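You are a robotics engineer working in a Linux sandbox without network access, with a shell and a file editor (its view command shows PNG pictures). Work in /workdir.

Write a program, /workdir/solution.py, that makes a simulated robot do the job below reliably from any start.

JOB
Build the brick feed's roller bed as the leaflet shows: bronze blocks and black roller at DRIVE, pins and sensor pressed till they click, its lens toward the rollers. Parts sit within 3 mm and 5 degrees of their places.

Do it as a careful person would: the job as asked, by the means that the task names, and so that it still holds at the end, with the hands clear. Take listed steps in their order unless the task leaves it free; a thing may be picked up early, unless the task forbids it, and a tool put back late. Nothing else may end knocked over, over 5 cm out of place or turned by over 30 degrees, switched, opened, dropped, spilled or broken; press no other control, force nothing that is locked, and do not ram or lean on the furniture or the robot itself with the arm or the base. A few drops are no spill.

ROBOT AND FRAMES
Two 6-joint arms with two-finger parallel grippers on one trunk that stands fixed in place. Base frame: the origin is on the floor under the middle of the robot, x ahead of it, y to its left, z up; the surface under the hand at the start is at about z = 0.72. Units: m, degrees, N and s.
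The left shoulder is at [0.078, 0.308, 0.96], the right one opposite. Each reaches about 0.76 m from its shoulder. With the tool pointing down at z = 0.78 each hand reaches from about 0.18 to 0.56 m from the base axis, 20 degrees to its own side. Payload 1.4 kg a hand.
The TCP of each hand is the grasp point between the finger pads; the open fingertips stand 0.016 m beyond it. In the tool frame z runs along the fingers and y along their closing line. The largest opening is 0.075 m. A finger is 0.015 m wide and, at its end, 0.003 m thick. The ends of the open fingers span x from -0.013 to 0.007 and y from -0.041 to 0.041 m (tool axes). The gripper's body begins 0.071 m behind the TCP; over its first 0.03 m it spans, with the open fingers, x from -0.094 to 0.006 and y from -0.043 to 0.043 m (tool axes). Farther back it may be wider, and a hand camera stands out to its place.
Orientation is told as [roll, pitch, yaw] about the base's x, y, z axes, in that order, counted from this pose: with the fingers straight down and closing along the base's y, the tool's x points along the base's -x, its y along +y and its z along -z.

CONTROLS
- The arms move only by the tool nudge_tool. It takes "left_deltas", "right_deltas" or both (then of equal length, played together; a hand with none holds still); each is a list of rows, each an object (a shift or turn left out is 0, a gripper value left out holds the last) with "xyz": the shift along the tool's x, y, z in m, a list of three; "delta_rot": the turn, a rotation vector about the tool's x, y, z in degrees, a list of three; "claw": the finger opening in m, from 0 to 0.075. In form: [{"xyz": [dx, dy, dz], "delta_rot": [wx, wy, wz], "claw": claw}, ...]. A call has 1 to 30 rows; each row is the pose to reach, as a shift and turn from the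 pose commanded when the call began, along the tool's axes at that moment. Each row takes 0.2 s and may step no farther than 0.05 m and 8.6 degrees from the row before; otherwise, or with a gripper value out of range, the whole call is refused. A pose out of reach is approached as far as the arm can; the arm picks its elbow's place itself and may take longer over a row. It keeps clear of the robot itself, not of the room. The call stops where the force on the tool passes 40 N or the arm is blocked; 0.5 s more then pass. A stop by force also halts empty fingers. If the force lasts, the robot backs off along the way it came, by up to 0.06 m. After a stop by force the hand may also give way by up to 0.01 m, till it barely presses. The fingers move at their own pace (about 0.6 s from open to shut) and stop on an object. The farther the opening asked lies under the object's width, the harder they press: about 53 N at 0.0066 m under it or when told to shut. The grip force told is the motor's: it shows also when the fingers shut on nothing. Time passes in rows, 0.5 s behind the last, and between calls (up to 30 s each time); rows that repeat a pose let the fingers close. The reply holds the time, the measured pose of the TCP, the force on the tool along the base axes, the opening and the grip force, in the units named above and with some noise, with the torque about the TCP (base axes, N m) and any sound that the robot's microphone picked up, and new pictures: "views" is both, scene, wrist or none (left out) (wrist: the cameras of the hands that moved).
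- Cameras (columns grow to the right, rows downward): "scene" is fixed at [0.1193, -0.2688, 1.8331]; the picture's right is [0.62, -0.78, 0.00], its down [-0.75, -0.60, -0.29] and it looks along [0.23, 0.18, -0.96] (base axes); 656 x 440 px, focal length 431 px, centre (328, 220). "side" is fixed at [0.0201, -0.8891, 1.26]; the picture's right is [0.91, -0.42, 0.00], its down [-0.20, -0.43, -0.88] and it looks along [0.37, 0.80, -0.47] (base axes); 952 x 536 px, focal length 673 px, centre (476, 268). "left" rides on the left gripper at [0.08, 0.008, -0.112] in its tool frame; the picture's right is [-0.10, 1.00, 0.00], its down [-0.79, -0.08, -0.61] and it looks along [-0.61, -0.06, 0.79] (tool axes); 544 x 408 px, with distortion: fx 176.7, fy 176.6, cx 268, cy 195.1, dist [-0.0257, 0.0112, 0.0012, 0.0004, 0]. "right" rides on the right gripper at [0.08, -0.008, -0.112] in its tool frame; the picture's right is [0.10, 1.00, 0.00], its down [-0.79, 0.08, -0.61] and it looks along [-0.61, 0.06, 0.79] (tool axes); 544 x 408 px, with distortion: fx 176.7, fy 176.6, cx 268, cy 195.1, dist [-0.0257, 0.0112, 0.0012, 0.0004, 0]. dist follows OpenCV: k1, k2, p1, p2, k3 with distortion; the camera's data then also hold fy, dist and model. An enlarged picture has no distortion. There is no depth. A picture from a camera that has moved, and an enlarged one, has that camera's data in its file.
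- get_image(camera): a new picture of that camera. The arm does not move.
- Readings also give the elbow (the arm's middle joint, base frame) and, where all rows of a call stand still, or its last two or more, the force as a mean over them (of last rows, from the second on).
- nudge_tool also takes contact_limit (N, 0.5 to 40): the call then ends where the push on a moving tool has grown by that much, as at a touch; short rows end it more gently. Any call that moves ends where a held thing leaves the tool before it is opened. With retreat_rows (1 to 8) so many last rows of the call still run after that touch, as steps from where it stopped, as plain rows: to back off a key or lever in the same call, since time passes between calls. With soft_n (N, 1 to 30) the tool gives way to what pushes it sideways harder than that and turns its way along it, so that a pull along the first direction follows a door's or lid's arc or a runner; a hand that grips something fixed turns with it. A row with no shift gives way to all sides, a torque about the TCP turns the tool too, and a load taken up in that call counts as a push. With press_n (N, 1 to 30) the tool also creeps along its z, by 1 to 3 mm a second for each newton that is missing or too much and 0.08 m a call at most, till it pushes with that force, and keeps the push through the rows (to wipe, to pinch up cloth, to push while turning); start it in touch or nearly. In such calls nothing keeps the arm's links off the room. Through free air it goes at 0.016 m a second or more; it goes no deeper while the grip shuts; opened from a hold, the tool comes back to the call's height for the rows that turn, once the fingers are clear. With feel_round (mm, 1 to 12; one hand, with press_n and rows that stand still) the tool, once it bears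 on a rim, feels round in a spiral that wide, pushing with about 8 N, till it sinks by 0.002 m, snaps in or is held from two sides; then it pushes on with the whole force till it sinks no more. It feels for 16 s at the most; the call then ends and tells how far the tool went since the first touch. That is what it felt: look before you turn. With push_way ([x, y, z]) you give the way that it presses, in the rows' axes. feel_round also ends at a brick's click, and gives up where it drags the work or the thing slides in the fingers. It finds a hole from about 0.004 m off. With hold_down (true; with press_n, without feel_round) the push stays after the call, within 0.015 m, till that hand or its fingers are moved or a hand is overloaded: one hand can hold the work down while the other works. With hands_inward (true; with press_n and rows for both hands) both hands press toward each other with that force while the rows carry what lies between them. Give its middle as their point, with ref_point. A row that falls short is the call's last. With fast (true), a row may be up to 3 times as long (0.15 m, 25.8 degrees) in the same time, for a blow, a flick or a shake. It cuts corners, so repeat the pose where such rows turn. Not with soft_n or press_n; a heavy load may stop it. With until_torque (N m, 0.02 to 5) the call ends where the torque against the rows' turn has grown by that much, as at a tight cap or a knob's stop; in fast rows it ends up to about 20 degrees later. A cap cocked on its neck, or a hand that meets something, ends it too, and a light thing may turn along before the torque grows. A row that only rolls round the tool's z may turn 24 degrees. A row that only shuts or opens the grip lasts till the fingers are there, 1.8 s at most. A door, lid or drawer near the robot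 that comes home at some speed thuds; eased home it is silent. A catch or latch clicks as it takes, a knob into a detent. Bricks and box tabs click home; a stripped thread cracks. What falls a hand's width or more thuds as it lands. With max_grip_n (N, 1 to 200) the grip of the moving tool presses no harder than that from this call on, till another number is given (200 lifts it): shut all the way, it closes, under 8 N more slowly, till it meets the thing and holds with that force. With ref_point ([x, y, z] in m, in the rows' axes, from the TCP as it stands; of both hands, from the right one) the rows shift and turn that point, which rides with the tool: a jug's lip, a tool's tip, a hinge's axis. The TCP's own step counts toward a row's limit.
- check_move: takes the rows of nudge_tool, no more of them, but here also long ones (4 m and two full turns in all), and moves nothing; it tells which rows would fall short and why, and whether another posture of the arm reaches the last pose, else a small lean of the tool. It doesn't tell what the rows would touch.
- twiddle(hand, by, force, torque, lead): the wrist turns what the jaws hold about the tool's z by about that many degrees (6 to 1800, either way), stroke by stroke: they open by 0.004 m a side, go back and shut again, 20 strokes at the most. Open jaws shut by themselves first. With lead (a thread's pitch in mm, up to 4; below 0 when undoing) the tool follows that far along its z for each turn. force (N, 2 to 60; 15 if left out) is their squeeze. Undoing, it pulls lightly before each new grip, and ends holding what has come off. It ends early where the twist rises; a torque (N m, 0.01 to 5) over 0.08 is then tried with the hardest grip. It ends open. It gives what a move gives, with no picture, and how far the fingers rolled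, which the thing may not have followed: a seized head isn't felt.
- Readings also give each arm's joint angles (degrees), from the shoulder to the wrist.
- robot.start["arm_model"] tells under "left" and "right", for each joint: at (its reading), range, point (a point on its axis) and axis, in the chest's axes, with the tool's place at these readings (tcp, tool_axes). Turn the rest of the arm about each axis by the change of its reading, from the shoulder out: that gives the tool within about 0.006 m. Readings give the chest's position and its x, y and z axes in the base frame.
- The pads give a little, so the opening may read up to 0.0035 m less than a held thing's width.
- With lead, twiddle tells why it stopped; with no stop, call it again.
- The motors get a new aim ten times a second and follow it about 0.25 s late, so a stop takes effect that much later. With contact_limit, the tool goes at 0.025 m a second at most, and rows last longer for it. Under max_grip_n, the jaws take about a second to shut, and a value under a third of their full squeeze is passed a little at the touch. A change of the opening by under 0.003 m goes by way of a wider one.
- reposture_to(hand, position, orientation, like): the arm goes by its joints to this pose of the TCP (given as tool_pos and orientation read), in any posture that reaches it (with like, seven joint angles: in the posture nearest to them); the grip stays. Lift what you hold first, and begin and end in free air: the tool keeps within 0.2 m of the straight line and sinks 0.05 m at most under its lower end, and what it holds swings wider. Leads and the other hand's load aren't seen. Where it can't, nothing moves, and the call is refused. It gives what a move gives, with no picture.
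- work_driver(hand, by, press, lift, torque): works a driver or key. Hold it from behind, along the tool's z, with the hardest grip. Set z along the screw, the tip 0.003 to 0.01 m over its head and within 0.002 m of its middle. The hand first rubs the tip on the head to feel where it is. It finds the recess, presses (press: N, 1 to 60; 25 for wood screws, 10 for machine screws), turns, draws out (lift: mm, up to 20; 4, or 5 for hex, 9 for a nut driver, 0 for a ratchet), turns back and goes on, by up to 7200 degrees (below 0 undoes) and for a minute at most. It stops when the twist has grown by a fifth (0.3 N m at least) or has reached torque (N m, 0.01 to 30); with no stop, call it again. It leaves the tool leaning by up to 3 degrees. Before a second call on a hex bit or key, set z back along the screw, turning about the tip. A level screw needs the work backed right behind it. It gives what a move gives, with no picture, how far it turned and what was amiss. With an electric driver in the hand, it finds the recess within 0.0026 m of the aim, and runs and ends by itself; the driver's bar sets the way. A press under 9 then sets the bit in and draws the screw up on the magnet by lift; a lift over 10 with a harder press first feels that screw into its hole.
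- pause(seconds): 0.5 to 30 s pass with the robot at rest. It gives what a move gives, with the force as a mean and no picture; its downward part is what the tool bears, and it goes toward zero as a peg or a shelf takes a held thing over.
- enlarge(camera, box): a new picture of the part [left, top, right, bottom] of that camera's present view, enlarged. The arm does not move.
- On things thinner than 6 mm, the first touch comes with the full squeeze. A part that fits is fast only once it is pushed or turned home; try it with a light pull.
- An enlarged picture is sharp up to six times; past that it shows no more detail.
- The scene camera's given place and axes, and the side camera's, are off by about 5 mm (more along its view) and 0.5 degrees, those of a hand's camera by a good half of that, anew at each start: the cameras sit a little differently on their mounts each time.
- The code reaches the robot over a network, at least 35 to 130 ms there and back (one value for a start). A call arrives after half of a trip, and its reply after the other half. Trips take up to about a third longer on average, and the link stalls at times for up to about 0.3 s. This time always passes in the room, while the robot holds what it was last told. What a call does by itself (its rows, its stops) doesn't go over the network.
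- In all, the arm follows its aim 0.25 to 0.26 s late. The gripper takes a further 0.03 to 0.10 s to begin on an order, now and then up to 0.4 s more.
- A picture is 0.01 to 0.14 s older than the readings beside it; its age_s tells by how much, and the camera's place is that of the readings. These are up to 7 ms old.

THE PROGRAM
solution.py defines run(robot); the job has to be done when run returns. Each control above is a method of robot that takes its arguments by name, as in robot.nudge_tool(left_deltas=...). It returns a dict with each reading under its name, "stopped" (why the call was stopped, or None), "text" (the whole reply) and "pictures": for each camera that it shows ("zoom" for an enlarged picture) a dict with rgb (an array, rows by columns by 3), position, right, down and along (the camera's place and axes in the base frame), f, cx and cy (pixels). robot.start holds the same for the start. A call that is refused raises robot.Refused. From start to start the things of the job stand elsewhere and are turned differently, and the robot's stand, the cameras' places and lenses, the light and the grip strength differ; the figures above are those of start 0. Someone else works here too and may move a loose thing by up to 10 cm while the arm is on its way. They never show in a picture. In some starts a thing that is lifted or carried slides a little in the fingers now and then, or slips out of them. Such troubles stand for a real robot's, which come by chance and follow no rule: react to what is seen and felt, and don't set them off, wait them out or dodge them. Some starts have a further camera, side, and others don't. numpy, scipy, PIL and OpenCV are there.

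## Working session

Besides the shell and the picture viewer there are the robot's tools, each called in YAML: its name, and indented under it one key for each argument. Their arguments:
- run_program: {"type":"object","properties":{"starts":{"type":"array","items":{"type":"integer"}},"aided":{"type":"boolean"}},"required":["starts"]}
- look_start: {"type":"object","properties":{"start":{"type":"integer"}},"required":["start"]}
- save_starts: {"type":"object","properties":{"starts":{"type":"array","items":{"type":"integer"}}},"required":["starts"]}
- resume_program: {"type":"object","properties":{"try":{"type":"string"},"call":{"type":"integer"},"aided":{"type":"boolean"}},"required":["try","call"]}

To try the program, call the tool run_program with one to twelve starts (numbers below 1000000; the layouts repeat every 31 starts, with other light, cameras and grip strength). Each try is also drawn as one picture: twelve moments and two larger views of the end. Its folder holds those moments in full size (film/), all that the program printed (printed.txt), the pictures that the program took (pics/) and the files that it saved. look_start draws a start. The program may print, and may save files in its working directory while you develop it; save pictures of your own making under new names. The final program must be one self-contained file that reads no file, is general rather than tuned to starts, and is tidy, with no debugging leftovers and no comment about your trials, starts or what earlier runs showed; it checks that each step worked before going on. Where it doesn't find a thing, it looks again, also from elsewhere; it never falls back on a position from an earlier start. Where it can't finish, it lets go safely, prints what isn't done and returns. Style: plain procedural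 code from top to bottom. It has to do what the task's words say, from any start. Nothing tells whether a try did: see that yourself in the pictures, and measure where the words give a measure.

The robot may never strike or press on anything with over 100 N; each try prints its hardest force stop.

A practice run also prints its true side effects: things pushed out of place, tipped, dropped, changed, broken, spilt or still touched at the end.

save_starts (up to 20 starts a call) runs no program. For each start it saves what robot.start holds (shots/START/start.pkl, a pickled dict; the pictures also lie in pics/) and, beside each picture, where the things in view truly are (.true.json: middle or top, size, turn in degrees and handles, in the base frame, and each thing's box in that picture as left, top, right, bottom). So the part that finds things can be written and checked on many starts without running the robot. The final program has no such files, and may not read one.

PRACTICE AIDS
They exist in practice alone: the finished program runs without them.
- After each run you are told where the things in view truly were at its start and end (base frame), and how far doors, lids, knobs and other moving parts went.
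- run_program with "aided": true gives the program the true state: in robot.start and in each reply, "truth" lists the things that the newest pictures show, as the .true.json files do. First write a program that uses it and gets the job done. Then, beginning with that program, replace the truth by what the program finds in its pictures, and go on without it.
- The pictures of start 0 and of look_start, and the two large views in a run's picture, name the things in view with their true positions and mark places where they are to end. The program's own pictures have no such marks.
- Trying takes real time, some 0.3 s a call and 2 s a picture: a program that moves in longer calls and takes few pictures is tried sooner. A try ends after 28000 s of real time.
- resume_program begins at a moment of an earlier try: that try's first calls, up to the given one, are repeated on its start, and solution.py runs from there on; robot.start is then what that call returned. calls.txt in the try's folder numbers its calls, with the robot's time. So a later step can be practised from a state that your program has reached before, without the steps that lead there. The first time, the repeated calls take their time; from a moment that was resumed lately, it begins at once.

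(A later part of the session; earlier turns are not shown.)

```bash
cd /workdir; cat src/room.py src/motion.py
```

```text
# ------------------------------------------------------------------ the hand's shape and the room it has

FINGER = [np.array([(x, y, z) for z, far, thick in rows for x in (7, far) for y in (0.5, 0.5 + thick)], float)
          for rows in (((16, -6, 2.7), (-11.5, -35, 7.5)), ((-11.5, -35, 7.5), (-32, -55, 16)), ((-32, -55, 16), (-47, -100, 23), (-66, -100, 25)))]
PALM = [box((-104, 14), (-54, 54), (-94, -62)), rod([(-205, 42), (-94, 42)], at=(-44, 0, 0), sides=10),
        box((-135, -44), (-45, 45), (-215, -135)), box((0, 80), (-14, 14), (-135, -112))]
CAMERA = carry(turn(EY, -38), box(*[(-15.5, 15.5)] * 3)) + (88, 0, -121)
GRID_CORNER, GRID_SIZE = np.array([0.0, -0.85]), (1000, 1700)
MARGINS = (-2, 0, 1.5, 3, 5, 8)


def skin(piece, spacing):
    """Points on the edges and faces of a convex piece, its corners first."""
    rng, points = np.random.default_rng(0), [piece * MM, make_shape([piece], step=spacing)["points"]]
    for a, b, c in piece[ConvexHull(piece).simplices]:
        count = int(np.linalg.norm(np.cross(b - a, c - a)) / (5 * spacing ** 2))
        points.append(rng.dirichlet((1, 1, 1), count) @ np.array([a, b, c]) * MM)
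    return np.vstack(points)


FINGER_SKIN = np.vstack([skin(piece, spacing) for piece, spacing in zip(FINGER, (4, 8, 14))])
BODY_SKIN = {hand: np.vstack([skin(piece, 22) for piece in PALM] + [skin(CAMERA + 8.5 * side * EY, 10)]) for hand, side in SIDE.items()}


def hand_points(hand, width):
    finger = FINGER_SKIN + EY * width / 2 * MM
    return np.vstack([finger, finger * (1, -1, 1), BODY_SKIN[hand]])


def fingers_shape(width):
    return make_shape([(piece + EY * width / 2) * (1, side, 1) for piece in FINGER for side in (-1, 1)], edges=False)


def cells_of(points):
    return np.clip(((points[..., :2] - GRID_CORNER) / MM).astype(np.int32), 0, np.array(GRID_SIZE, np.int32) - 1)


def stamp(heights, shape, T):
    """Raises a height map (millimetres over the bench) to the top of a shape."""
    back = inverse(T)
    for piece, planes in zip(shape["pieces"], np.split(shape["planes"], shape["first"][1:])):
        cells = cells_of(carry(T, piece))
        window = tuple(slice(a, b + 1) for a, b in zip(cells.min(0), cells.max(0)))
        xy = (np.moveaxis(np.mgrid[window], 0, -1) + 0.5) * MM + GRID_CORNER
        a, b, c, d = (planes @ back).T
        level = -(xy[..., :1] * a + xy[..., 1:] * b + d) / np.where(np.abs(c) < 1e-6, 1e-6, c)
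        top, bottom = level[..., c > -1e-6].min(-1), level[..., c <= -1e-6].max(-1)
        heights[window] = np.maximum(heights[window], np.where(top >= bottom, (top - BENCH) / MM, 0))


def platform_edge():
    """How far the robot's platform reaches out over the bench."""
    return (170 + np.mean([arm["model"][15] for arm in ARMS.values()])) * MM


def obstacles(*but, platform=145):
    """Height maps (tenths of a millimetre) of all that stands on the bench, but for some things, grown by each of the margins."""
    heights = WORLD["ground"].copy()
    heights[:int(platform_edge() / MM)] = platform
    for thing in functools.reduce(without, [*but, *(arm["held"] for arm in ARMS.values())], WORLD["things"]):
        stamp(heights, thing["shape"], thing["T"])
    maps = np.empty((*GRID_SIZE, len(MARGINS)), np.int16)
    for k, margin in enumerate(MARGINS):
        wide = (cv2.dilate if margin > 0 else cv2.erode)(heights, disc(abs(margin)))
        maps[..., k] = 10 * np.where(wide > 0, wide + margin / 2, min(1, 1 + margin))
    return maps


def headroom(maps, poses, points):
    """For each pose and each margin, how many millimetres the points stay above the obstacles."""
    out = []
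    for chunk in np.array_split(np.float32(poses), 1 + len(poses) * len(points) // 100000):
        world = np.float32(points) @ chunk[:, :3, :3].transpose(0, 2, 1) + chunk[:, None, :3, 3]
        cells = cells_of(world)
        tops = np.int16((np.minimum(world[..., 2:], BENCH + 3) - BENCH) * (10 / MM))
        out.append((tops - maps[cells[..., 0], cells[..., 1]]).min(1) / 10)
    return np.vstack(out)


# ------------------------------------------------------------------ moving the arms

# Each arm has a model of where it truly is: six joint offsets, six more that hold only nearby, the sag of three
# joints under weight and the place of its foot. Every look at a known thing improves it.
ARMS = {}
MOST_DROOP = np.array([1.0, 3.0, 2.0, 4.5, 3.0, 1.5])
STIFFNESS = np.array([1.4, 1.4, 1.4, 0.175, 0.175, 0.175])
NEARBY = np.array([0.3, 0.15, 0.15, 0.15, 0.25, 0.25])
STRETCH = np.array([0, -0.49, 1, -0.51, 0, 0])
PARKED = np.array([-80.0, 4, 98, 78, 90, 0])


class Mishap(Exception):
    """A step did not go as planned."""


def joint_terms(weight):
    return np.hstack([np.eye(6), np.eye(6), np.diag(weight)[:, 1:4]])


def friction(hand, q):
    """How many degrees each joint trails its command. The shoulder's friction grows with its load."""
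    return np.array([0.18, 0.25 + 0.058 * chain(hand, q)[2][1], 0.3, 0.23, 0.38, 0.27])


def true_pose(hand, q=None):
    arm = ARMS[hand]
    q = arm["q"] if q is None else q
    return pose(arm["model"][15:] * MM) @ chain(hand, q + joint_terms(chain(hand, q)[2]) @ arm["model"][:15])[0]


def held_pose(hand):
    return true_pose(hand) @ ARMS[hand]["grip"]


def in_range(q):
    """The nearest joint angles that keep off the stops and off the elbow's dead point."""
    return np.clip(q + STRETCH * max(0, 21 - q[2]), LOWEST + 1, HIGHEST - 1)


def joints_to(hand, T):
    """The joint readings at which the tool is truly at T, or as near as the joints go."""
    model = ARMS[hand]["model"]
    q = true = joints_for(hand, pose(-model[15:] * MM) @ T)[0]
    for _ in range(2):
        q = true - joint_terms(chain(hand, q)[2]) @ model[:15]
    return in_range(q)


def take_reading(hand, reply):
    arm, q = ARMS[hand], read_joints(reply, hand)
    keep = np.exp(-np.abs(q - arm["q"]) / 20 - np.minimum(np.abs(q - arm["q"]), 0.5) * 0.4)
    fade = np.r_[np.ones(6), keep, np.ones(6)]
    arm["model"] *= fade
    arm["doubt"] = arm["doubt"] * np.outer(fade, fade) + np.diag(np.r_[np.zeros(6), NEARBY ** 2 * (1 - keep ** 2), np.zeros(6)])
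    arm.update(q=q, read=read_pose(reply, hand), width=reply[hand + "_width"] / MM, force=np.array(reply[hand + "_force"]))
    heard = str(reply.get("heard"))
    WORLD["snapped"] = (WORLD["snapped"] or "snap" in heard or "click" in heard) and "pop" not in heard


def command(robot, hand, q):
    """Sends an arm in free air to the joint angles q, which also settles what pose it is commanded to."""
    T = chain(hand, q)[0]
    angles = Rotation.from_matrix(T[:3, :3] @ DOWN).as_euler("xyz", degrees=True)
    with contextlib.suppress(robot.Refused):
        take_reading(hand, robot.reposture_to(hand=hand, position=T[:3, 3].tolist(), orientation=angles.tolist(), like=np.insert(q, 2, 0).tolist()))
        ARMS[hand]["aim"] = q


def drive(robot, hand, path, claw=None, **options):
    """Plays a path of commanded joint angles. A stop is a mishap unless the options ask for one."""
    arm = ARMS[hand]
    for first in range(0, len(path), 30):
        back, rows = inverse(chain(hand, arm["aim"])[0]), []
        for q in path[first:first + 30]:
            twist = pose_twist(back @ chain(hand, q)[0])
            rows.append({"xyz": twist[:3].tolist(), "delta_rot": (twist[3:] / DEG).tolist(), **({} if claw is None else {"claw": claw * MM})})
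        reply = robot.nudge_tool(**{hand + "_deltas": rows}, **options)
        take_reading(hand, reply)
        arm["aim"] = arm["q"] if reply["stopped"] else q
        if reply["stopped"] and not options:
            raise Mishap(reply["stopped"])
    return reply


def between(hand, a, b, pace=1.0):
    """Rows from the joint angles a to b."""
    J = chain(hand, (a + b) / 2)[1]
    count = 1 + int(max(np.abs(J[:3] * (b - a)).sum(1).max() / 0.035, np.linalg.norm(J[3:] @ (b - a)) / DEG / 6, np.abs(b - a).max() / 5) / pace)
    return [a + (b - a) * (k + 1) / count for k in range(count)]


def straight(hand, a, b):
    """Joint angles along the straight way from the tool pose a to b."""
    twist = pose_twist(inverse(a) @ b)
    count = 1 + int(np.linalg.norm(twist[:3]) / 0.02)
    return [joints_to(hand, a @ twist_pose(twist * (k + 1) / count)) for k in range(count)]


def follow(robot, hand, stops, pace=1.0, claw=None, **options):
    """Moves through joint readings, with the commands running ahead by the droop and the friction."""
    arm = ARMS[hand]
    path, before = [arm["aim"]], arm["q"]
    for q in stops:
        play = friction(hand, q)
        lead = play * np.clip((q - before) / 0.15, -1, 1)
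        path += between(hand, path[-1], in_range(q + arm["droop"] + lead), pace)
        before = q
    start = arm["q"]
    reply = drive(robot, hand, path[1:] + path[-1:], claw, **options)
    if not reply["stopped"]:
        lag = arm["aim"] - arm["q"]
        moved = (np.abs(arm["q"] - start) > 0.1) & (np.abs(lead) >= play)
        droop = np.where(moved, (arm["droop"] + lag - lead) / 2, np.clip(arm["droop"], lag - play, lag + play))
        arm["droop"] = np.clip(droop - STRETCH * (droop[2] - np.clip(droop[2], -2, 2)), -MOST_DROOP, MOST_DROOP)
    return reply


def glide(robot, hand, T, pace=0.5, claw=None, **options):
    return follow(robot, hand, straight(hand, true_pose(hand), T), pace, claw, **options)


def settle(robot, hand, T, within, tries=5):
    """Brings the tool to a pose close by, to within so many millimetres along the base's axes."""
    for _ in range(tries):
        miss = pose_twist(inverse(T) @ true_pose(hand))
        if np.all(np.abs(T[:3, :3] @ miss[:3]) < np.array(within) * MM) and np.linalg.norm(miss[3:]) < 0.8 * DEG:
            return True
        glide(robot, hand, T)
    return False


def bear(robot, hand, T, force, point, rows=4):
    """Commands the tool beyond the pose T, so far that it pushes with a force at a point of the tool."""
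    arm, q = ARMS[hand], joints_to(hand, T)
    torque = chain(hand, q)[1].T / DEG @ np.r_[force, np.cross(T[:3, :3] @ point, force)]
    give = torque / STIFFNESS
    lead = friction(hand, q) * np.clip((q + give - arm["q"]) / 0.3, -1, 1)
    aim = in_range(q + arm["droop"] + give + lead)
    rows = max(rows, len(between(hand, arm["aim"], aim, 0.4)))
    return drive(robot, hand, list(np.linspace(arm["aim"], aim, rows + 1)[1:]) + [aim])


def ease(robot, hand):
    """Takes the push off a tool, so that it stays where it is."""
    arm = ARMS[hand]
    drive(robot, hand, between(hand, arm["aim"], arm["q"] + arm["droop"], 0.3))


def raised(T, millimetres):
    return pose(EZ * millimetres * MM) @ T


def travel(robot, hand, T, claw=None, needless=0):
    """Goes to a tool pose, as low as keeps the hand and its load well clear of everything. False if it is that near already (mm and degrees)."""
    arm, start = ARMS[hand], true_pose(hand)
    way = pose_twist(inverse(start) @ T)
    if max(np.linalg.norm(way[:3]) / MM, np.linalg.norm(way[3:]) / DEG) < needless:
        return False
    points = hand_points(hand, max(arm["width"], claw or 0))
    if arm["held"]:
        points = np.vstack([points, carry(arm["grip"], arm["held"]["shape"]["points"][::7])])
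    maps = obstacles()
    for level in range(40, 320, 20):
        a, b = (raised(end, max(0, level - (end[2, 3] - BENCH) / MM)) for end in (start, T))
        qa, qb = joints_to(hand, a), joints_to(hand, b)
        if headroom(maps, np.array([true_pose(hand, q) for q in [qa] + between(hand, qa, qb, 0.5)]), points)[:, -1].min() > 14:
            break
    up, down = straight(hand, start, a), straight(hand, b, T)
    follow(robot, hand, up + [qa, qb, qb] + down, claw=claw)
    return True


def squeeze(robot, hand, claw, **options):
    drive(robot, hand, [ARMS[hand]["aim"]] * 2, claw, **options)


def park(robot, hand):
    if np.abs(ARMS[hand]["q"] - PARKED).max() > 6:
        travel(robot, hand, true_pose(hand, PARKED))


# ------------------------------------------------------------------ looking with a hand's camera

TIPS = make_shape([box((-1, 1), (-1, 1), (-300, -299))], step=0.6, lines=[
    np.array([(-32, 38, -20), (-5.9, 38, 16), (6.9, 38, 16), (6.9, 40.6, 16), (6.9, 45.5, -11.5), (6.9, 51.1, -25)]) * (1, side, 1) for side in (-1, 1)])


def close_view(robot, hand, point, size):
    """An enlarged view of a hand's camera, about size millimetres wide at a point."""
    arm = ARMS[hand]
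    wide = dict(arm["lens"], T=true_pose(hand) @ arm["mount"])
    full = np.array(wide["rgb"].shape[1::-1])
    half = full / 2 * np.clip(size * MM * wide["f"][0] / np.linalg.norm(point - wide["T"][:3, 3]) / full[0], 1 / 6, 0.6)
    middle = np.clip(project(wide, point), half, full - half)
    picture = robot.enlarge(camera=hand, box=[int(v) for v in (*(middle - half), *(middle + half))])["pictures"]["zoom"]
    return make_view(picture, wide["T"] @ inverse(arm["read"] @ arm["told mount"]) @ camera_pose(picture))


def sway(hand, T):
    """How the terms of an arm's model move a thing that its camera sees at T."""
    arm = ARMS[hand]
    _, J, weight = chain(hand, arm["q"])
    J = np.hstack([J @ joint_terms(weight), np.eye(6, 3) * MM])
    lever = T[:3, 3] - true_pose(hand)[:3, 3]
    return np.vstack([T[:3, :3].T @ (J[:3] + np.cross(J[3:].T, lever).T), T[:3, :3].T @ J[3:]])


def in_the_way(hand, but):
    """What may hide a thing from a hand's camera."""
    arm, tool = ARMS[hand], true_pose(hand)
    if arm["held"]:
        arm["held"]["T"] = tool @ arm["grip"]
    return solids(thing for thing in WORLD["things"] if thing is not but) + [(fingers_shape(arm["width"] - 1.5), tool)]


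def sight(hand, view, thing, spread, least=0.6, rounds=2):
    """Finds a thing in a view of a hand's camera and corrects both its pose and the arm's model. False if it isn't there."""
    arm, T = ARMS[hand], thing["T"]
    H = sway(hand, T)
    whole = H @ arm["doubt"] @ H.T + spread
    seen, cover, share = locate(view, thing["shape"], T, whole, in_the_way(hand, thing), rounds)
    if share < least:
        return False
    gain, before = arm["doubt"] @ H.T @ np.linalg.inv(whole), true_pose(hand)
    arm["model"] -= gain @ pose_twist(inverse(T) @ seen)
    arm["doubt"] -= gain @ (whole - cover) @ gain.T
    moved = true_pose(hand) @ inverse(before)
    view["T"] = moved @ view["T"]
    if thing["kind"] != "frame":
        thing["T"] = moved @ seen
    return True


def wake(robot, hand):
    """Parks an arm and finds how its camera sits, by the open fingertips in its view."""
    q = read_joints(robot.start, hand)
    doubt = np.diag(np.r_[np.full(6, 2.0), NEARBY, np.full(3, 0.08), np.full(3, 10.0)] ** 2)
    arm = ARMS[hand] = {"q": q, "aim": q, "droop": np.zeros(6), "model": np.zeros(18), "doubt": doubt, "held": None}
    command(robot, hand, np.r_[-10, PARKED[1:]])
    picture = drive(robot, hand, [arm["aim"]] * 4, 75, views="wrist")["pictures"][hand]
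    arm["lens"] = make_view(picture)
    colour_masks(arm["lens"], hand)
    arm["mount"] = arm["told mount"] = inverse(arm["read"]) @ camera_pose(picture)
    tool = true_pose(hand)
    seen, _, share = locate(close_view(robot, hand, tool[:3, 3], 125), TIPS, tool, spread_of(3, 0.25), rounds=4)
    if share > 0.5:
        arm["mount"] = inverse(seen) @ tool @ arm["mount"]
    drive(robot, hand, between(hand, arm["aim"], PARKED))
```

```bash
cd /workdir; cat src/scene.py src/plan.py
```

```text
# ------------------------------------------------------------------ surveying the bench

def arm_pixels(view):
    """Where the arms and their platform stand in a view."""
    cube, pieces = box(*[(-1, 1)] * 3) * MM, list(PLATFORM["pieces"])
    for hand, side in SIDE.items():
        q, tool = ARMS[hand]["q"] * DEG, true_pose(hand)
        out = np.array([np.cos(q[0]), -side * np.sin(q[0]), 0])
        shoulder = np.array([0.06, 0.3 * side, 0.96]) + 0.02 * out
        elbow = shoulder + UPPER_ARM * (np.sin(q[1]) * out + np.cos(q[1]) * EZ)
        links = [shoulder - 0.1 * EZ, elbow, carry(tool, (-0.044, 0, -0.24)), carry(tool, (-0.044, 0, -0.06))]
        pieces += [np.vstack([a + 65 * cube, b + 65 * cube]) for a, b in zip(links, links[1:])]
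        pieces += [carry(tool, np.vstack([box((-10, 10), (-50, 50), (20,)), CAMERA]) * MM)]
    return silhouette(view, [({"pieces": pieces}, np.eye(4))])


def map_ground():
    """A height map of all that the last survey showed beside the known things: wood, cloth, leaflets and other work."""
    view, things = WORLD["overview"], WORLD["things"]
    masks, blind = colour_masks(view, "scene"), view["blind"]
    paper, cloth = large_areas(view, masks, blind)
    xy = (np.moveaxis(np.mgrid[:GRID_SIZE[0] // 2, :GRID_SIZE[1] // 2], 0, -1) * 2 + 1) * MM + GRID_CORNER

    def shown(mask, height):
        uv = project(view, np.dstack([xy, BENCH + np.broadcast_to(height, xy.shape[:2]) * MM]))
        return (sample(mask.astype(np.uint8), uv) > 0) & in_view(view, uv)

    per_mm = pixels_per_mm(view, WORLD["frame"]["T"][:3, 3])
    view["known"] |= silhouette(view, solids(things), 2.5 * per_mm)
    rest = ~(masks["bench"] | masks["shade"] | grown(blind, 15 * per_mm) | paper | cloth | view["known"]) & view["rgb"].any(2) & over_bench(view)
    wood = cv2.morphologyEx((rest & masks["wood"]).astype(np.uint8), cv2.MORPH_OPEN, disc(per_mm)) > 0
    other = cv2.morphologyEx((rest & ~cv2.dilate(wood.astype(np.uint8), disc(3 * per_mm)).astype(bool)).astype(np.uint8), cv2.MORPH_OPEN, disc(4 * per_mm))
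    low = WORLD.setdefault("bar stand", np.zeros(GRID_SIZE, np.float32))
    for thing in things:
        if thing["kind"] == "bar" and abs(thing["T"][2, 3] - BENCH - 13 * MM) < 3 * MM:
            stamp(low, make_shape([box((-135, 135), (-40, 40), (0, 1))], edges=False), thing["T"])
    heights = np.where(low[::2, ::2] > 0, 7.0 * shown(wood, 8), 20.0 * shown(wood, 16))
    for mask, height in ((other, 45), (cloth, 55)):
        heights = np.maximum(heights, height * (shown(mask, height / 3) | shown(mask, height)) * (low[::2, ::2] == 0))
    for contour in cv2.findContours(paper.astype(np.uint8), cv2.RETR_EXTERNAL, cv2.CHAIN_APPROX_SIMPLE)[0]:
        corners = on_level(view, cv2.approxPolyDP(cv2.convexHull(contour), 3, True)[:, 0], BENCH)[:, :2]
        inward = (np.roll(corners, 1, 0) - corners) @ [[0, 1], [-1, 0]]
        inward *= np.sign(((corners.mean(0) - corners) * inward).sum(1))[:, None]
        front = np.argmax(inward[:, 0])
        slope = np.clip(1.7 * (xy - corners[front]) @ unit(inward[front]) / MM + 5, 0, 270)
        sheet = cv2.drawContours(np.zeros(paper.shape, np.uint8), [contour], 0, 1, -1)
        heights = np.maximum(heights, slope * np.maximum.accumulate(shown(sheet, slope), 0))
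    heights[xy[..., 0] > WORLD["wall"] + 8 * MM] = 300
    WORLD["unseen"] = shown(blind | ~view["rgb"].any(2), 20) | ~shown(np.ones_like(blind), 20)
    WORLD["ground"] = cv2.resize(heights.astype(np.float32), GRID_SIZE[::-1], interpolation=cv2.INTER_NEAREST)


def scene_view(robot):
    """A sharp view of the work area, put together from enlarged pictures of the scene camera."""
    wide = make_view(robot.start["pictures"]["scene"])
    full = np.array(wide["rgb"].shape[1::-1])
    hull = cv2.convexHull(project(wide, AREA).astype(np.float32))
    low, high, size = np.maximum(hull.min((0, 1)), 0), np.minimum(hull.max((0, 1)), full), full / 4
    tiles = []
    for index in np.ndindex(*np.ceil((high - low) / (size - 3)).astype(int)):
        a = np.clip(low + (size - 3) * index, 0, full - size)
        b = a + size
        if cv2.intersectConvexConvex(hull, np.float32([a, (b[0], a[1]), b, (a[0], b[1])]))[0] > 20:
            tiles.append(robot.enlarge(camera="scene", box=[int(v) for v in (*a, *b)])["pictures"]["zoom"])
    return stitch(tiles)


def bare_frame(view):
    """The pixels where the frame has the same blue tint as at the first survey, so that nothing lies on it."""
    red, blue = (np.log(cv2.GaussianBlur(view["rgb"][..., k].astype(np.float32), (0, 0), 1.5) + 8) for k in (0, 2))
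    change = blue - red - WORLD.setdefault("first tint", np.float16(blue - red))
    covered = cv2.morphologyEx(((change < -0.025) | (change > 0.12)).astype(np.uint8), cv2.MORPH_OPEN, disc(2))
    return silhouette(view, [(FRAME, WORLD["frame"]["T"])], 2) & (cv2.morphologyEx(covered, cv2.MORPH_CLOSE, disc(4)) == 0)


def survey(robot):
    """Finds the frame and every part that is not in its place yet."""
    for hand in SIDE:
        park(robot, hand)
    view = scene_view(robot)
    if "frame" not in WORLD:
        seen = find_frame(view, colour_masks(view, "scene"))
        if seen is None:
            raise Mishap("the frame is not in view")
        level = pose((*seen[:2, 3], BENCH)) @ turn(EZ, np.arctan2(seen[1, 0], seen[0, 0]) / DEG)
        WORLD["frame"] = {"kind": "frame", "shape": FRAME, "T": level}
        WORLD["scene error"] = level @ inverse(seen)
    view["T"] = WORLD["scene error"] @ view["T"]
    view.update(blind=arm_pixels(view), known=False)
    WORLD.setdefault("wall", find_wall(view, colour_masks(view, "scene")))
    wanted = {name: kind["count"] - len(of_kind(WORLD["built"], name)) for name, kind in KINDS.items()}
    found = find_things(view, "scene", wanted, [WORLD["frame"]] + WORLD["built"], view["blind"] | bare_frame(view))
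    WORLD.update(things=[WORLD["frame"]] + found, overview=view)
    map_ground()


def calibrate(robot, hand):
    """Teaches an arm where it truly is by showing it the frame from several sides."""
    frame, foot = WORLD["frame"], np.array([0.06, 0.3 * SIDE[hand], BENCH])
    way = frame["T"][:3, 3] - foot
    further, seen = np.clip(np.linalg.norm(way) / MM - 560, -80, 60), 0
    for out, up, lean, roll, swing in ((340, 210, 0, 0, 0), (400, 160, 25, 35, -10), (300, 150, -10, -35, 10), (420, 140, 42, -15, 0)):
        travel(robot, hand, pose(foot) @ turn(EZ, np.arctan2(way[1], way[0]) / DEG + swing) @ shift(out + further, 0, up)
               @ turn(EY, -lean) @ turn(EZ, roll) @ pose(axes=DOWN))
        seen += sight(hand, close_view(robot, hand, carry(frame["T"], 0.03 * EZ), 420), frame, spread_of(0.1, 0.02), rounds=3 if seen else 8)
    if seen < 2:
        raise Mishap(f"the {hand} hand's camera does not find the frame")
    ARMS[hand]["calibrated"] = True


def bring_up(robot, hand):
    """Makes one arm the working one."""
    park(robot, "left" if hand == "right" else "right")
    if not ARMS[hand].get("calibrated"):
        calibrate(robot, hand)


def search_near(robot, hand, name, point, size):
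    """Looks round a point with a hand's camera for one more part of a kind, however it lies. True if there is one."""
    view = close_view(robot, hand, point, size)
    fingers = silhouette(view, [(fingers_shape(ARMS[hand]["width"]), true_pose(hand))], 3)
    labels = silhouette(view, [(LABELS, WORLD["frame"]["T"])], 5 * bench_scale(view)) & grown(colour_masks(view, hand)["yellow"], 2)
    found = [thing for thing in find_things(view, hand, {name: 1}, WORLD["things"] + WORLD["built"], fingers | labels)
             if thing["sure"] > 0.9 and not near_any(thing["T"], WORLD["things"][1:] + WORLD["built"], 12)]
    WORLD["things"] += found
    map_ground()
    return bool(found)


def search_bench(robot, name):
    """Goes over the bench with the hands' cameras until a part of a kind shows: under the platform, in front, and out to the wall."""
    for hand, side in SIDE.items():
        bring_up(robot, hand)
        for x, y, yaw, lean, ahead in ((0.33, 0.06, -130, 0, 0.24), (0.33, 0.04, 0, -15, 0.02), (0.45, 0.04, 0, 5, 0.12), (0.58, 0.16, -45, 30, 0.18),
                                       (0.6, 0.28, -15, 30, 0.2), (0.5, 0.3, 0, 10, 0.1), (0.33, 0.3, 0, -15, 0.02)):
            facing = pose((x, y * side, BENCH)) @ turn(EZ, yaw * side)
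            travel(robot, hand, facing @ shift(z=140) @ turn(EY, -lean) @ pose(axes=DOWN), 75)
            if search_near(robot, hand, name, carry(facing, ahead * EX), 450):
                return
    WORLD["mirages"] = []
    raise Mishap(f"a {name} is missing")


# ------------------------------------------------------------------ planning grasps

ANGLE_STEP = 5
TIGHT = np.array([np.inf, 4.0, 1.6, 0.6, 0.25, 0.08, 0.0])
TILTS = {"block": 20, "sensor": 10, "pin": 20, "roller": 0, "bar": 0}
STROKE_WEIGHTS = np.array([1.0, 3.0, 1.0])
GRASPS = {}


def grasps_of(name):
    """Tool poses in the frame of a kind of part, each row turning round one closing axis, with their widths and costs."""
    if name not in GRASPS:
        rows = []
        for axis, width, spots in HOLDS[family(name)]:
            points, z = hand_points("left", width + 4), EX if axis is EZ else EZ
            for y, (spot, depth, cost) in itertools.product((axis, -axis), spots):
                for angle in range(0, 360, ANGLE_STEP):
                    T = pose(np.array(spot) * MM, np.c_[np.cross(y, z), y, z]) @ turn(EY, angle) @ shift(z=depth - 16)
                    rows.append((T, width, cost if depth_in(KINDS[name]["shape"], carry(T, points)).min() > MM else np.inf))
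        GRASPS[name] = [np.array(column) for column in zip(*rows)]
    return GRASPS[name]


def tool_costs(hand, tools, widths, maps):
    """How awkward each tool pose is for an arm, and how many of the margins it keeps with the fingers that far apart."""
    model = ARMS[hand]["model"]
    costs, kept = np.full(len(tools), np.inf), np.zeros(len(tools), int)
    index = np.flatnonzero((tools[:, 2, 2] < -0.35) & (np.abs(tools[:, 2, 1]) < (0.65 if np.any(widths) else 1)))
    q, spare = joints_for(hand, pose(-model[15:] * MM) @ tools[index])
    edge = np.minimum(q - model[:6] - LOWEST, HIGHEST - q + model[:6]).min(1)
    fine = (edge > 0.5) & (spare > MM)
    index, edge, spare = index[fine], edge[fine], spare[fine] / MM
    costs[index] = (0.3 * np.clip(1 - edge / 12, 0, 1) + 0.4 * np.clip(1 - spare / 12, 0, 1) + 0.3 * np.clip(1 - spare / 60, 0, 1)
                    + 2.0 * (edge < 3) + 2.0 * (spare < 3) + 0.3 * (1 + tools[index, 2, 2]) + 1.5 * tools[index, 2, 1] ** 2)
    for T in WORLD["shunned"]:
        costs[index] += (np.linalg.norm(tools[index, :3, 3] - T[:3, 3], axis=1) < 0.02) & ((tools[index, :3, :3] * T[:3, :3]).sum((1, 2)) > 2.85)
    widths = np.broadcast_to(widths, len(tools))
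    for width in np.unique(widths[index]):
        some, points = index[widths[index] == width], hand_points(hand, width)
        some = some[headroom(maps[..., :1], tools[some], points[::17])[:, 0] > 0]
        kept[some] = (headroom(maps, tools[some], points) > 0).sum(1)
    return costs + TIGHT[kept], kept


def grasp_costs(name, poses, maps, wanted=True, wider=0):
    """For each pose of a part, each hand and each grasp: what it costs to have the hand there."""
    grasps, widths, own = grasps_of(name)
    index = np.flatnonzero(np.isfinite(own) & wanted)
    poses, openings = np.array(poses), np.zeros((len(poses), 1)) + wider + widths[index] + 6
    costs = np.full((len(poses), 2, len(grasps)), np.inf, np.float32)
    for first in range(0, len(poses), 60):
        some = slice(first, first + 60)
        tools = (poses[some, None] @ grasps[index]).reshape(-1, 4, 4)
        for k, hand in enumerate(SIDE):
            costs[some, k, index] = tool_costs(hand, tools, openings[some].ravel(), maps)[0].reshape(openings[some].shape)
    return costs


def alike(name, T):
    """The poses in which a part looks the same as at T."""
    turns = {"block": [turn(EZ, a) for a in (0, 180)], "sensor": [UPRIGHT], "pin": [turn(EZ, a) for a in range(0, 360, 10)],
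             "bar": [turn(EZ, a) @ turn(EX, b) for a in (0, 180) for b in (0, 180)],
             "roller": [turn(EZ, a) @ turn(EX, b) for a in (0, 180)[:1 + (name == "steel roller")] for b in range(0, 360, 10)]}
    return [T @ step for step in turns[family(name)]]


def nearest_alike(name, T, to):
    return max(alike(name, T), key=lambda other: (other[:3, :3] * to[:3, :3]).sum())


def release_poses(name, place):
    """The poses, with their costs, from which a part can be let into its place. Blocks and rollers go in leaning toward the robot."""
    rise, tilts = {"block": (18, (6,)), "roller": (3, (5,)), "pin": (3, (0, 5, -5, 10, -10)), "bar": (1, (0, 5, 10, 15, 20, 25))}.get(family(name), (0, (0,)))
    along = -WORLD["frame"]["T"][:3, 1] * np.sign(WORLD["frame"]["T"][0, 0])
    return [(raised(turned(T, T[:3, 1] if name == "pin" else along, tilt), rise + 0.14 * abs(tilt)), abs(tilt) / 25)
            for T in alike(name, place) for tilt in tilts]


def free_spots(maps, radius):
    """A spread of spots on the bench with room for a thing of that radius."""
    room = cv2.distanceTransform(((maps[::2, ::2, 0] <= 10) & ~WORLD["unseen"]).astype(np.uint8), cv2.DIST_L2, 3) * 2
    spots = np.stack(np.meshgrid(np.arange(0.24, 0.58, 0.01), np.arange(-0.42, 0.42, 0.01)), -1).reshape(-1, 2)
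    room, chosen = np.minimum(room[tuple(cells_of(spots).T // 2)], radius + 35), []
    for k in np.argsort(np.linalg.norm(spots - (0.38, 0), axis=1) / MM / 40 - room):
        if room[k] > radius + 10 and all(np.linalg.norm(spots[k] - other) > 0.06 for other in chosen):
            chosen.append(spots[k])
    return chosen[:14]


def rests_of(name):
    """The ways in which a kind of part is put down."""
    return [ON_END] if name == "pin" else KINDS[name]["rests"][:4]


def stopovers(name, maps, rests):
    """Poses on the bench in which a part can be put down to be taken anew."""
    shape = KINDS[name]["shape"]
    poses = np.array([resting(shape, pose((*spot, BENCH)) @ turn(EZ, yaw) @ rest, BENCH)
                      for spot in free_spots(maps, min(shape["radius"] / MM, 22)) for yaw in range(0, 360, 15) for rest in rests])
    return poses[headroom(maps[..., -1:], raised(poses, 2), shape["points"][::5])[:, 0] > 0] if len(poses) else poses


def with_tilts(name, costs):
    """The costs of putting down, where a part may be let go a little tilted and right itself."""
    rows = costs.reshape(len(costs), -1, 360 // ANGLE_STEP)
    steps = range(-TILTS[family(name)] // ANGLE_STEP, TILTS[family(name)] // ANGLE_STEP + 1)
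    return functools.reduce(np.minimum, (np.roll(rows, step, 2) + abs(step) * 0.1 for step in steps)).reshape(costs.shape)


def ways_on(name, places, maps, effort):
    """What it costs to finish from each grasp; with more effort also by way of stopovers, which come with their costs."""
    goals = [goal for place in places for goal in release_poses(name, place)]
    to_go = (grasp_costs(name, [T for T, _ in goals], maps) + np.array([cost for _, cost in goals])[:, None, None]).min(0)
    poses = stopovers(name, maps, rests_of(name)[:None if effort > 1 else 1]) if effort else []
    if not len(poses):
        return to_go, [], []
    there = grasp_costs(name, poses, maps)
    putting, own = with_tilts(name, there), grasps_of(name)[2]
    for _ in range(3):
        onward = 1 + (there + to_go + own).min((1, 2))
        to_go = np.minimum(to_go, (putting + onward[:, None, None]).min(0))
    return to_go, poses, onward


def best_grasp(thing, to_go, rough, hands=SIDE, near=None):
    """The cheapest way to take a thing: (cost, hand, tool pose, width, opening). With near, it stays close to that tool pose.

    The fingers may come at a small part somewhat askew, and when rough also canted: it squares up as they shut."""
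    name, maps = thing["kind"], obstacles(thing)
    grasps, widths, own = grasps_of(name)
    boxy = family(name) in ("block", "sensor")
    yaws = range(-24 - 24 * rough, 25 + 24 * rough, 12) if boxy else (0, 15, -15, 30, -30) if name == "pin" else (0,)
    cants = [(0, 0)] + [(k, a) for k in (0, 1) for a in (12, -12, 22, -22, 32, -32) if rough and boxy]
    ways = [(turned(T @ turn(np.eye(3)[k], cant), EZ, yaw), np.hypot(yaw, cant)) for T in alike(name, thing["T"]) for yaw in yaws for k, cant in cants]
    poses, askew = (np.array(column) for column in zip(*ways))
    wider = 3 * np.round(askew / (16 if name == "pin" else 8))
    costs = grasp_costs(name, poses, maps, np.isfinite(to_go).any(0), wider[:, None]) + to_go + own + askew[:, None, None] / 20
    costs[:, [hand not in hands for hand in SIDE]] = np.inf
    if near is not None:
        agree = np.einsum("ij,pik,gkj->pg", near[:3, :3], poses[:, :3, :3], grasps[:, :3, :3], optimize=True)
        costs += np.arccos(np.clip((agree - 1) / 2, -1, 1))[:, None] / DEG / 40
    p, k, g = np.unravel_index(costs.argmin(), costs.shape)
    hand, tool, opening = list(SIDE)[k], poses[p] @ grasps[g], widths[g] + wider[p] + 6
    kept = tool_costs(hand, tool[None], opening, maps)[1][0]
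    return float(costs.min()), hand, tool, widths[g], opening + 1.3 * MARGINS[max(kept, 2) - 1]


def best_release(hand, goals, maps):
    """Of (pose, cost) goals for the held part, the cheapest one, with its whole cost."""
    arm = ARMS[hand]
    tools = np.array([T for T, _ in goals]) @ inverse(arm["grip"])
    costs = tool_costs(hand, tools, round(arm["width"]) + 7, maps)[0] + [cost for _, cost in goals]
    return int(costs.argmin()), float(costs.min())


def places_for(name):
    """Where the parts of a kind belong, the far side first."""
    slots = {"bronze block": (90,), "nylon block": (30, -30, -90)}.get(name, ())
    local = {"drive roller": [shift(0, 90, 47)], "steel roller": [shift(0, y, 47) for y in (30, -30, -90)],
             "bar": [shift(x, 0, 61) @ turn(EZ, 90) for x in (70, -70)], "sensor": [shift(102, 0, 71) @ turn(EZ, 180)],
             "pin": [shift(x, y, 74.5) for x in (70, -70) for y in (122, -122)]
             }.get(name, [shift(x, y, 43) @ turn(EZ, 90) for x in (70, -70) for y in slots])
    return [WORLD["frame"]["T"] @ T for T in local]


def open_places(name):
    return [place for place in places_for(name) if not near_any(place, of_kind(WORLD["built"], name), 20)]


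def best_stopover(hand, stops, onward, maps):
    """Of the stopovers with their costs, the cheapest one for the held part: its pose and whole cost."""
    arm = ARMS[hand]
    name, shape = arm["held"]["kind"], arm["held"]["shape"]
    axis = closing_axis(name, arm["grip"])
    endwise, along = name == "pin" and axis[2] != 0, EZ if name == "pin" else EX
    level = np.arctan2(np.cross(axis, EY) @ along, axis @ EY) / DEG
    rolls = [turn(along, level + half) for half in (0, 180)] if family(name) in ("pin", "roller") and not endwise else [np.eye(4)]
    tilts = range(0, 360, 15) if endwise else range(-TILTS[family(name)], TILTS[family(name)] + 1, ANGLE_STEP)
    turns = [(roll @ turn(axis, tilt), abs(tilt) / 50 * (not endwise)) for roll in rolls for tilt in tilts]
    ways = [(T @ step, cost + more) for T, cost in zip(stops, onward) if np.isfinite(cost) for step, more in turns]
    if not ways:
        return None, np.inf
    k, cost = best_release(hand, [(raised(resting(shape, T, BENCH), 5), cost) for T, cost in ways], maps)
    return resting(shape, ways[k][0], BENCH), cost


def closing_axis(name, grip):
    """The direction in a held part's frame along which the fingers lie flat on it."""
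    if family(name) == "roller" or name == "pin" and abs(grip[1, 2]) < 0.7:
        return unit(grip[1, :3] * ((1, 1, 0) if name == "pin" else (0, 1, 1)))
    return max((sign * axis for axis, _, _ in HOLDS[family(name)] for sign in (1, -1)), key=lambda axis: axis @ grip[1, :3])


def on_frame(thing):
    """Whether some of a loose part lies over the frame."""
    points = carry(inverse(WORLD["frame"]["T"]) @ thing["T"], thing["shape"]["points"]) / MM
    return ((np.abs(points[:, :2]) < (78, 131)).all(1) | (np.abs(points[:, :2] - (102, 0)) < 13).all(1)).any()


def best_plan(name):
    """Which part of a kind to take next and at what cost, with what it costs to finish from each grasp and the stopovers on the way."""
    first = [thing for thing in of_kind(WORLD["things"], name) if on_frame(thing)]
    places, maps, loose = open_places(name), obstacles(*first), first or of_kind(WORLD["things"], name)
    for effort, rough, fair in ((0, False, 1.7), (1, False, 4.5), (2, True, np.inf)):
        to_go, stops, onward = ways_on(name, places, maps, effort)
        cost, thing = min(((best_grasp(thing, to_go, rough)[0], thing) for thing in loose), key=lambda pair: pair[0])
        log("plan", name, effort, cost, thing["T"][:3, 3] * 1000)
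        if cost < fair:
            break
    return thing, cost, to_go, rough, stops, onward


def top_of(thing):
    return np.r_[thing["T"][:2, 3], corners_of(thing["shape"], thing["T"])[:, 2].max()]


def fingertip_poses(at, yaws, leans, rolls=(0,)):
    """Tool poses that set the lowest edge of the fingertips on the origin of a pose, and where that edge is on the tool."""
    tools = np.array([at @ turn(EZ, yaw) @ turn(EY, -lean) @ pose(axes=DOWN) @ turn(EZ, roll) for yaw, lean, roll in itertools.product(yaws, leans, rolls)])
    tips = (np.clip(-4 * tools[:, 2, :3], -1, 1) * (7, 3, 0) + 16 * EZ) * MM
    tools[:, :3, 3] -= np.einsum("nij,nj->ni", tools[:, :3, :3], tips)
    return tools, tips


def slides(thing, millimetres):
    """The shifts along which a thing is free to slide, the most useful first, each with a cost for how far from open bench it ends."""
    maps, ways = obstacles(thing, platform=0), []
    spots = np.array(free_spots(obstacles(thing), 22) + [(0.35, 0)])
    for step in (carry(turn(EZ, yaw), millimetres * MM * EX) for yaw in range(0, 360, 15)):
        if headroom(maps, np.array([raised(pose(step * k / 3) @ thing["T"], 2) for k in (1, 2, 3)]), thing["shape"]["points"])[:, 0].min() > 0:
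            ways.append((step, np.linalg.norm(spots - (thing["T"][:3, 3] + step)[:2], axis=1).min() / 0.015))
    return sorted(ways, key=lambda way: way[1])[:10]


def best_shove(thing):
    """The cheapest way to slide a thing with the shut fingertips, from behind it or else from its top:
    (cost, hand, tool pose, fingertip, shift, downward force)."""
    maps, with_it, options = obstacles(thing), obstacles(), [(np.inf, None, None, None, None, None)]
    tools, tips = fingertip_poses(np.eye(4), range(0, 360, 15), range(0, 55, 10), range(-90, 91, 45))
    points = carry(thing["T"], thing["shape"]["points"])
    middle = np.r_[carry(thing["T"], thing["shape"]["middle"])[:2], points[:, 2].min() + 6 * MM]
    for (step, left), hand in itertools.product(slides(thing, 35), SIDE):
        way = unit(step)
        in_line = points[np.linalg.norm(np.cross(points - middle, way)[:, 2:], axis=1) < 10 * MM]
        behind = ((in_line - middle) @ way).min() - 11 * MM
        for start, shifted, down in ((middle + behind * way, step + 8 * MM * way, 0), (top_of(thing), step, 2)):
            first = pose(start) @ tools
            costs = np.where(joints_for(hand, first)[1] > 25 * MM, tool_costs(hand, raised(first, down), 0, maps if down else with_it)[0], np.inf)
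            costs += tool_costs(hand, pose(shifted) @ raised(first, down), 0, maps)[0]
            options.append((costs.min() + left + down, hand, first[costs.argmin()], tips[costs.argmin()], shifted, down))
    return min(options, key=lambda option: option[0])


def rake_strokes(thing):
    """The ways to hook a sloping bar over a thing's far edge and draw it along. For each its cost and three poses of the bar:
    short of the thing, on it and at the stroke's end."""
    maps, points, strokes = obstacles(thing, platform=0), carry(thing["T"], thing["shape"]["points"]), []
    for (step, left), slope in itertools.product(slides(thing, 60), (10, 15, 20, 25, 30)):
        T = pose(thing["T"][:3, 3]) @ turn(EZ, np.arctan2(-step[1], -step[0]) / DEG) @ turn(EY, slope)
        edge = max(carry(inverse(T), points), key=lambda point: point[2] - (abs(point[1]) > 7 * MM))
        T = T @ pose(edge * (1, 0, 1)) @ shift(-120, 0, 4.9)
        poses = np.array([raised(pose(far * step) @ T, up) for far, up in ((2.2, 25), (0, 0), (1, 0))])
        over, short = (carry(P, BAR["points"]) for P in (raised(T, 16), poses[0]))
        low_enough = ((over[:, 0] > platform_edge()) | (over[:, 2] < BENCH + 0.078)).all() and short[:, 0].min() > platform_edge()
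        if low_enough and headroom(maps, poses, BAR["points"])[:, 1].min() > 0:
            strokes.append((left + 25 / slope, poses))
    return strokes


def best_stroke(hand, thing):
    """The three poses of the best stroke with the bar that a hand holds."""
    arm, maps, options = ARMS[hand], obstacles(), [(np.inf, None)]
    for cost, poses in rake_strokes(thing):
        for way in (poses @ flip for flip in alike("bar", UPRIGHT) if flip[0, 0] * arm["grip"][0, 0] < 0):
            options.append((cost + tool_costs(hand, way @ inverse(arm["grip"]), round(arm["width"]), maps)[0] @ STROKE_WEIGHTS, way))
    cost, poses = min(options, key=lambda option: option[0])
    log("stroke", cost)
    if not np.isfinite(cost):
        raise Mishap(f"a {thing['kind']} can't be raked any further")
    return poses


def best_peek(hand, thing, tool):
    """The tool pose, swung aside so that the bar in the hand does not hide a thing from the camera."""
    arm, maps, points = ARMS[hand], obstacles(), carry(thing["T"], thing["shape"]["points"][::10])
    swings = np.array([15, -15, 25, -25, 35, -35, 45, -45])
    tools = np.array([turned(tool, EZ, swing) for swing in swings])
    hiding = [hidden((T @ arm["mount"])[:3, 3], points, [(fingers_shape(arm["width"] + 8), T), (BAR, T @ arm["grip"])]).mean() for T in tools]
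    cramped = headroom(maps, tools @ arm["grip"], BAR["points"])[:, -1] < 0
    return tools[np.argmin(tool_costs(hand, tools, round(arm["width"]), maps)[0] + 5 * np.array(hiding) + 9 * cramped + np.abs(swings - 25 * np.sign(swings)) / 40)]
```

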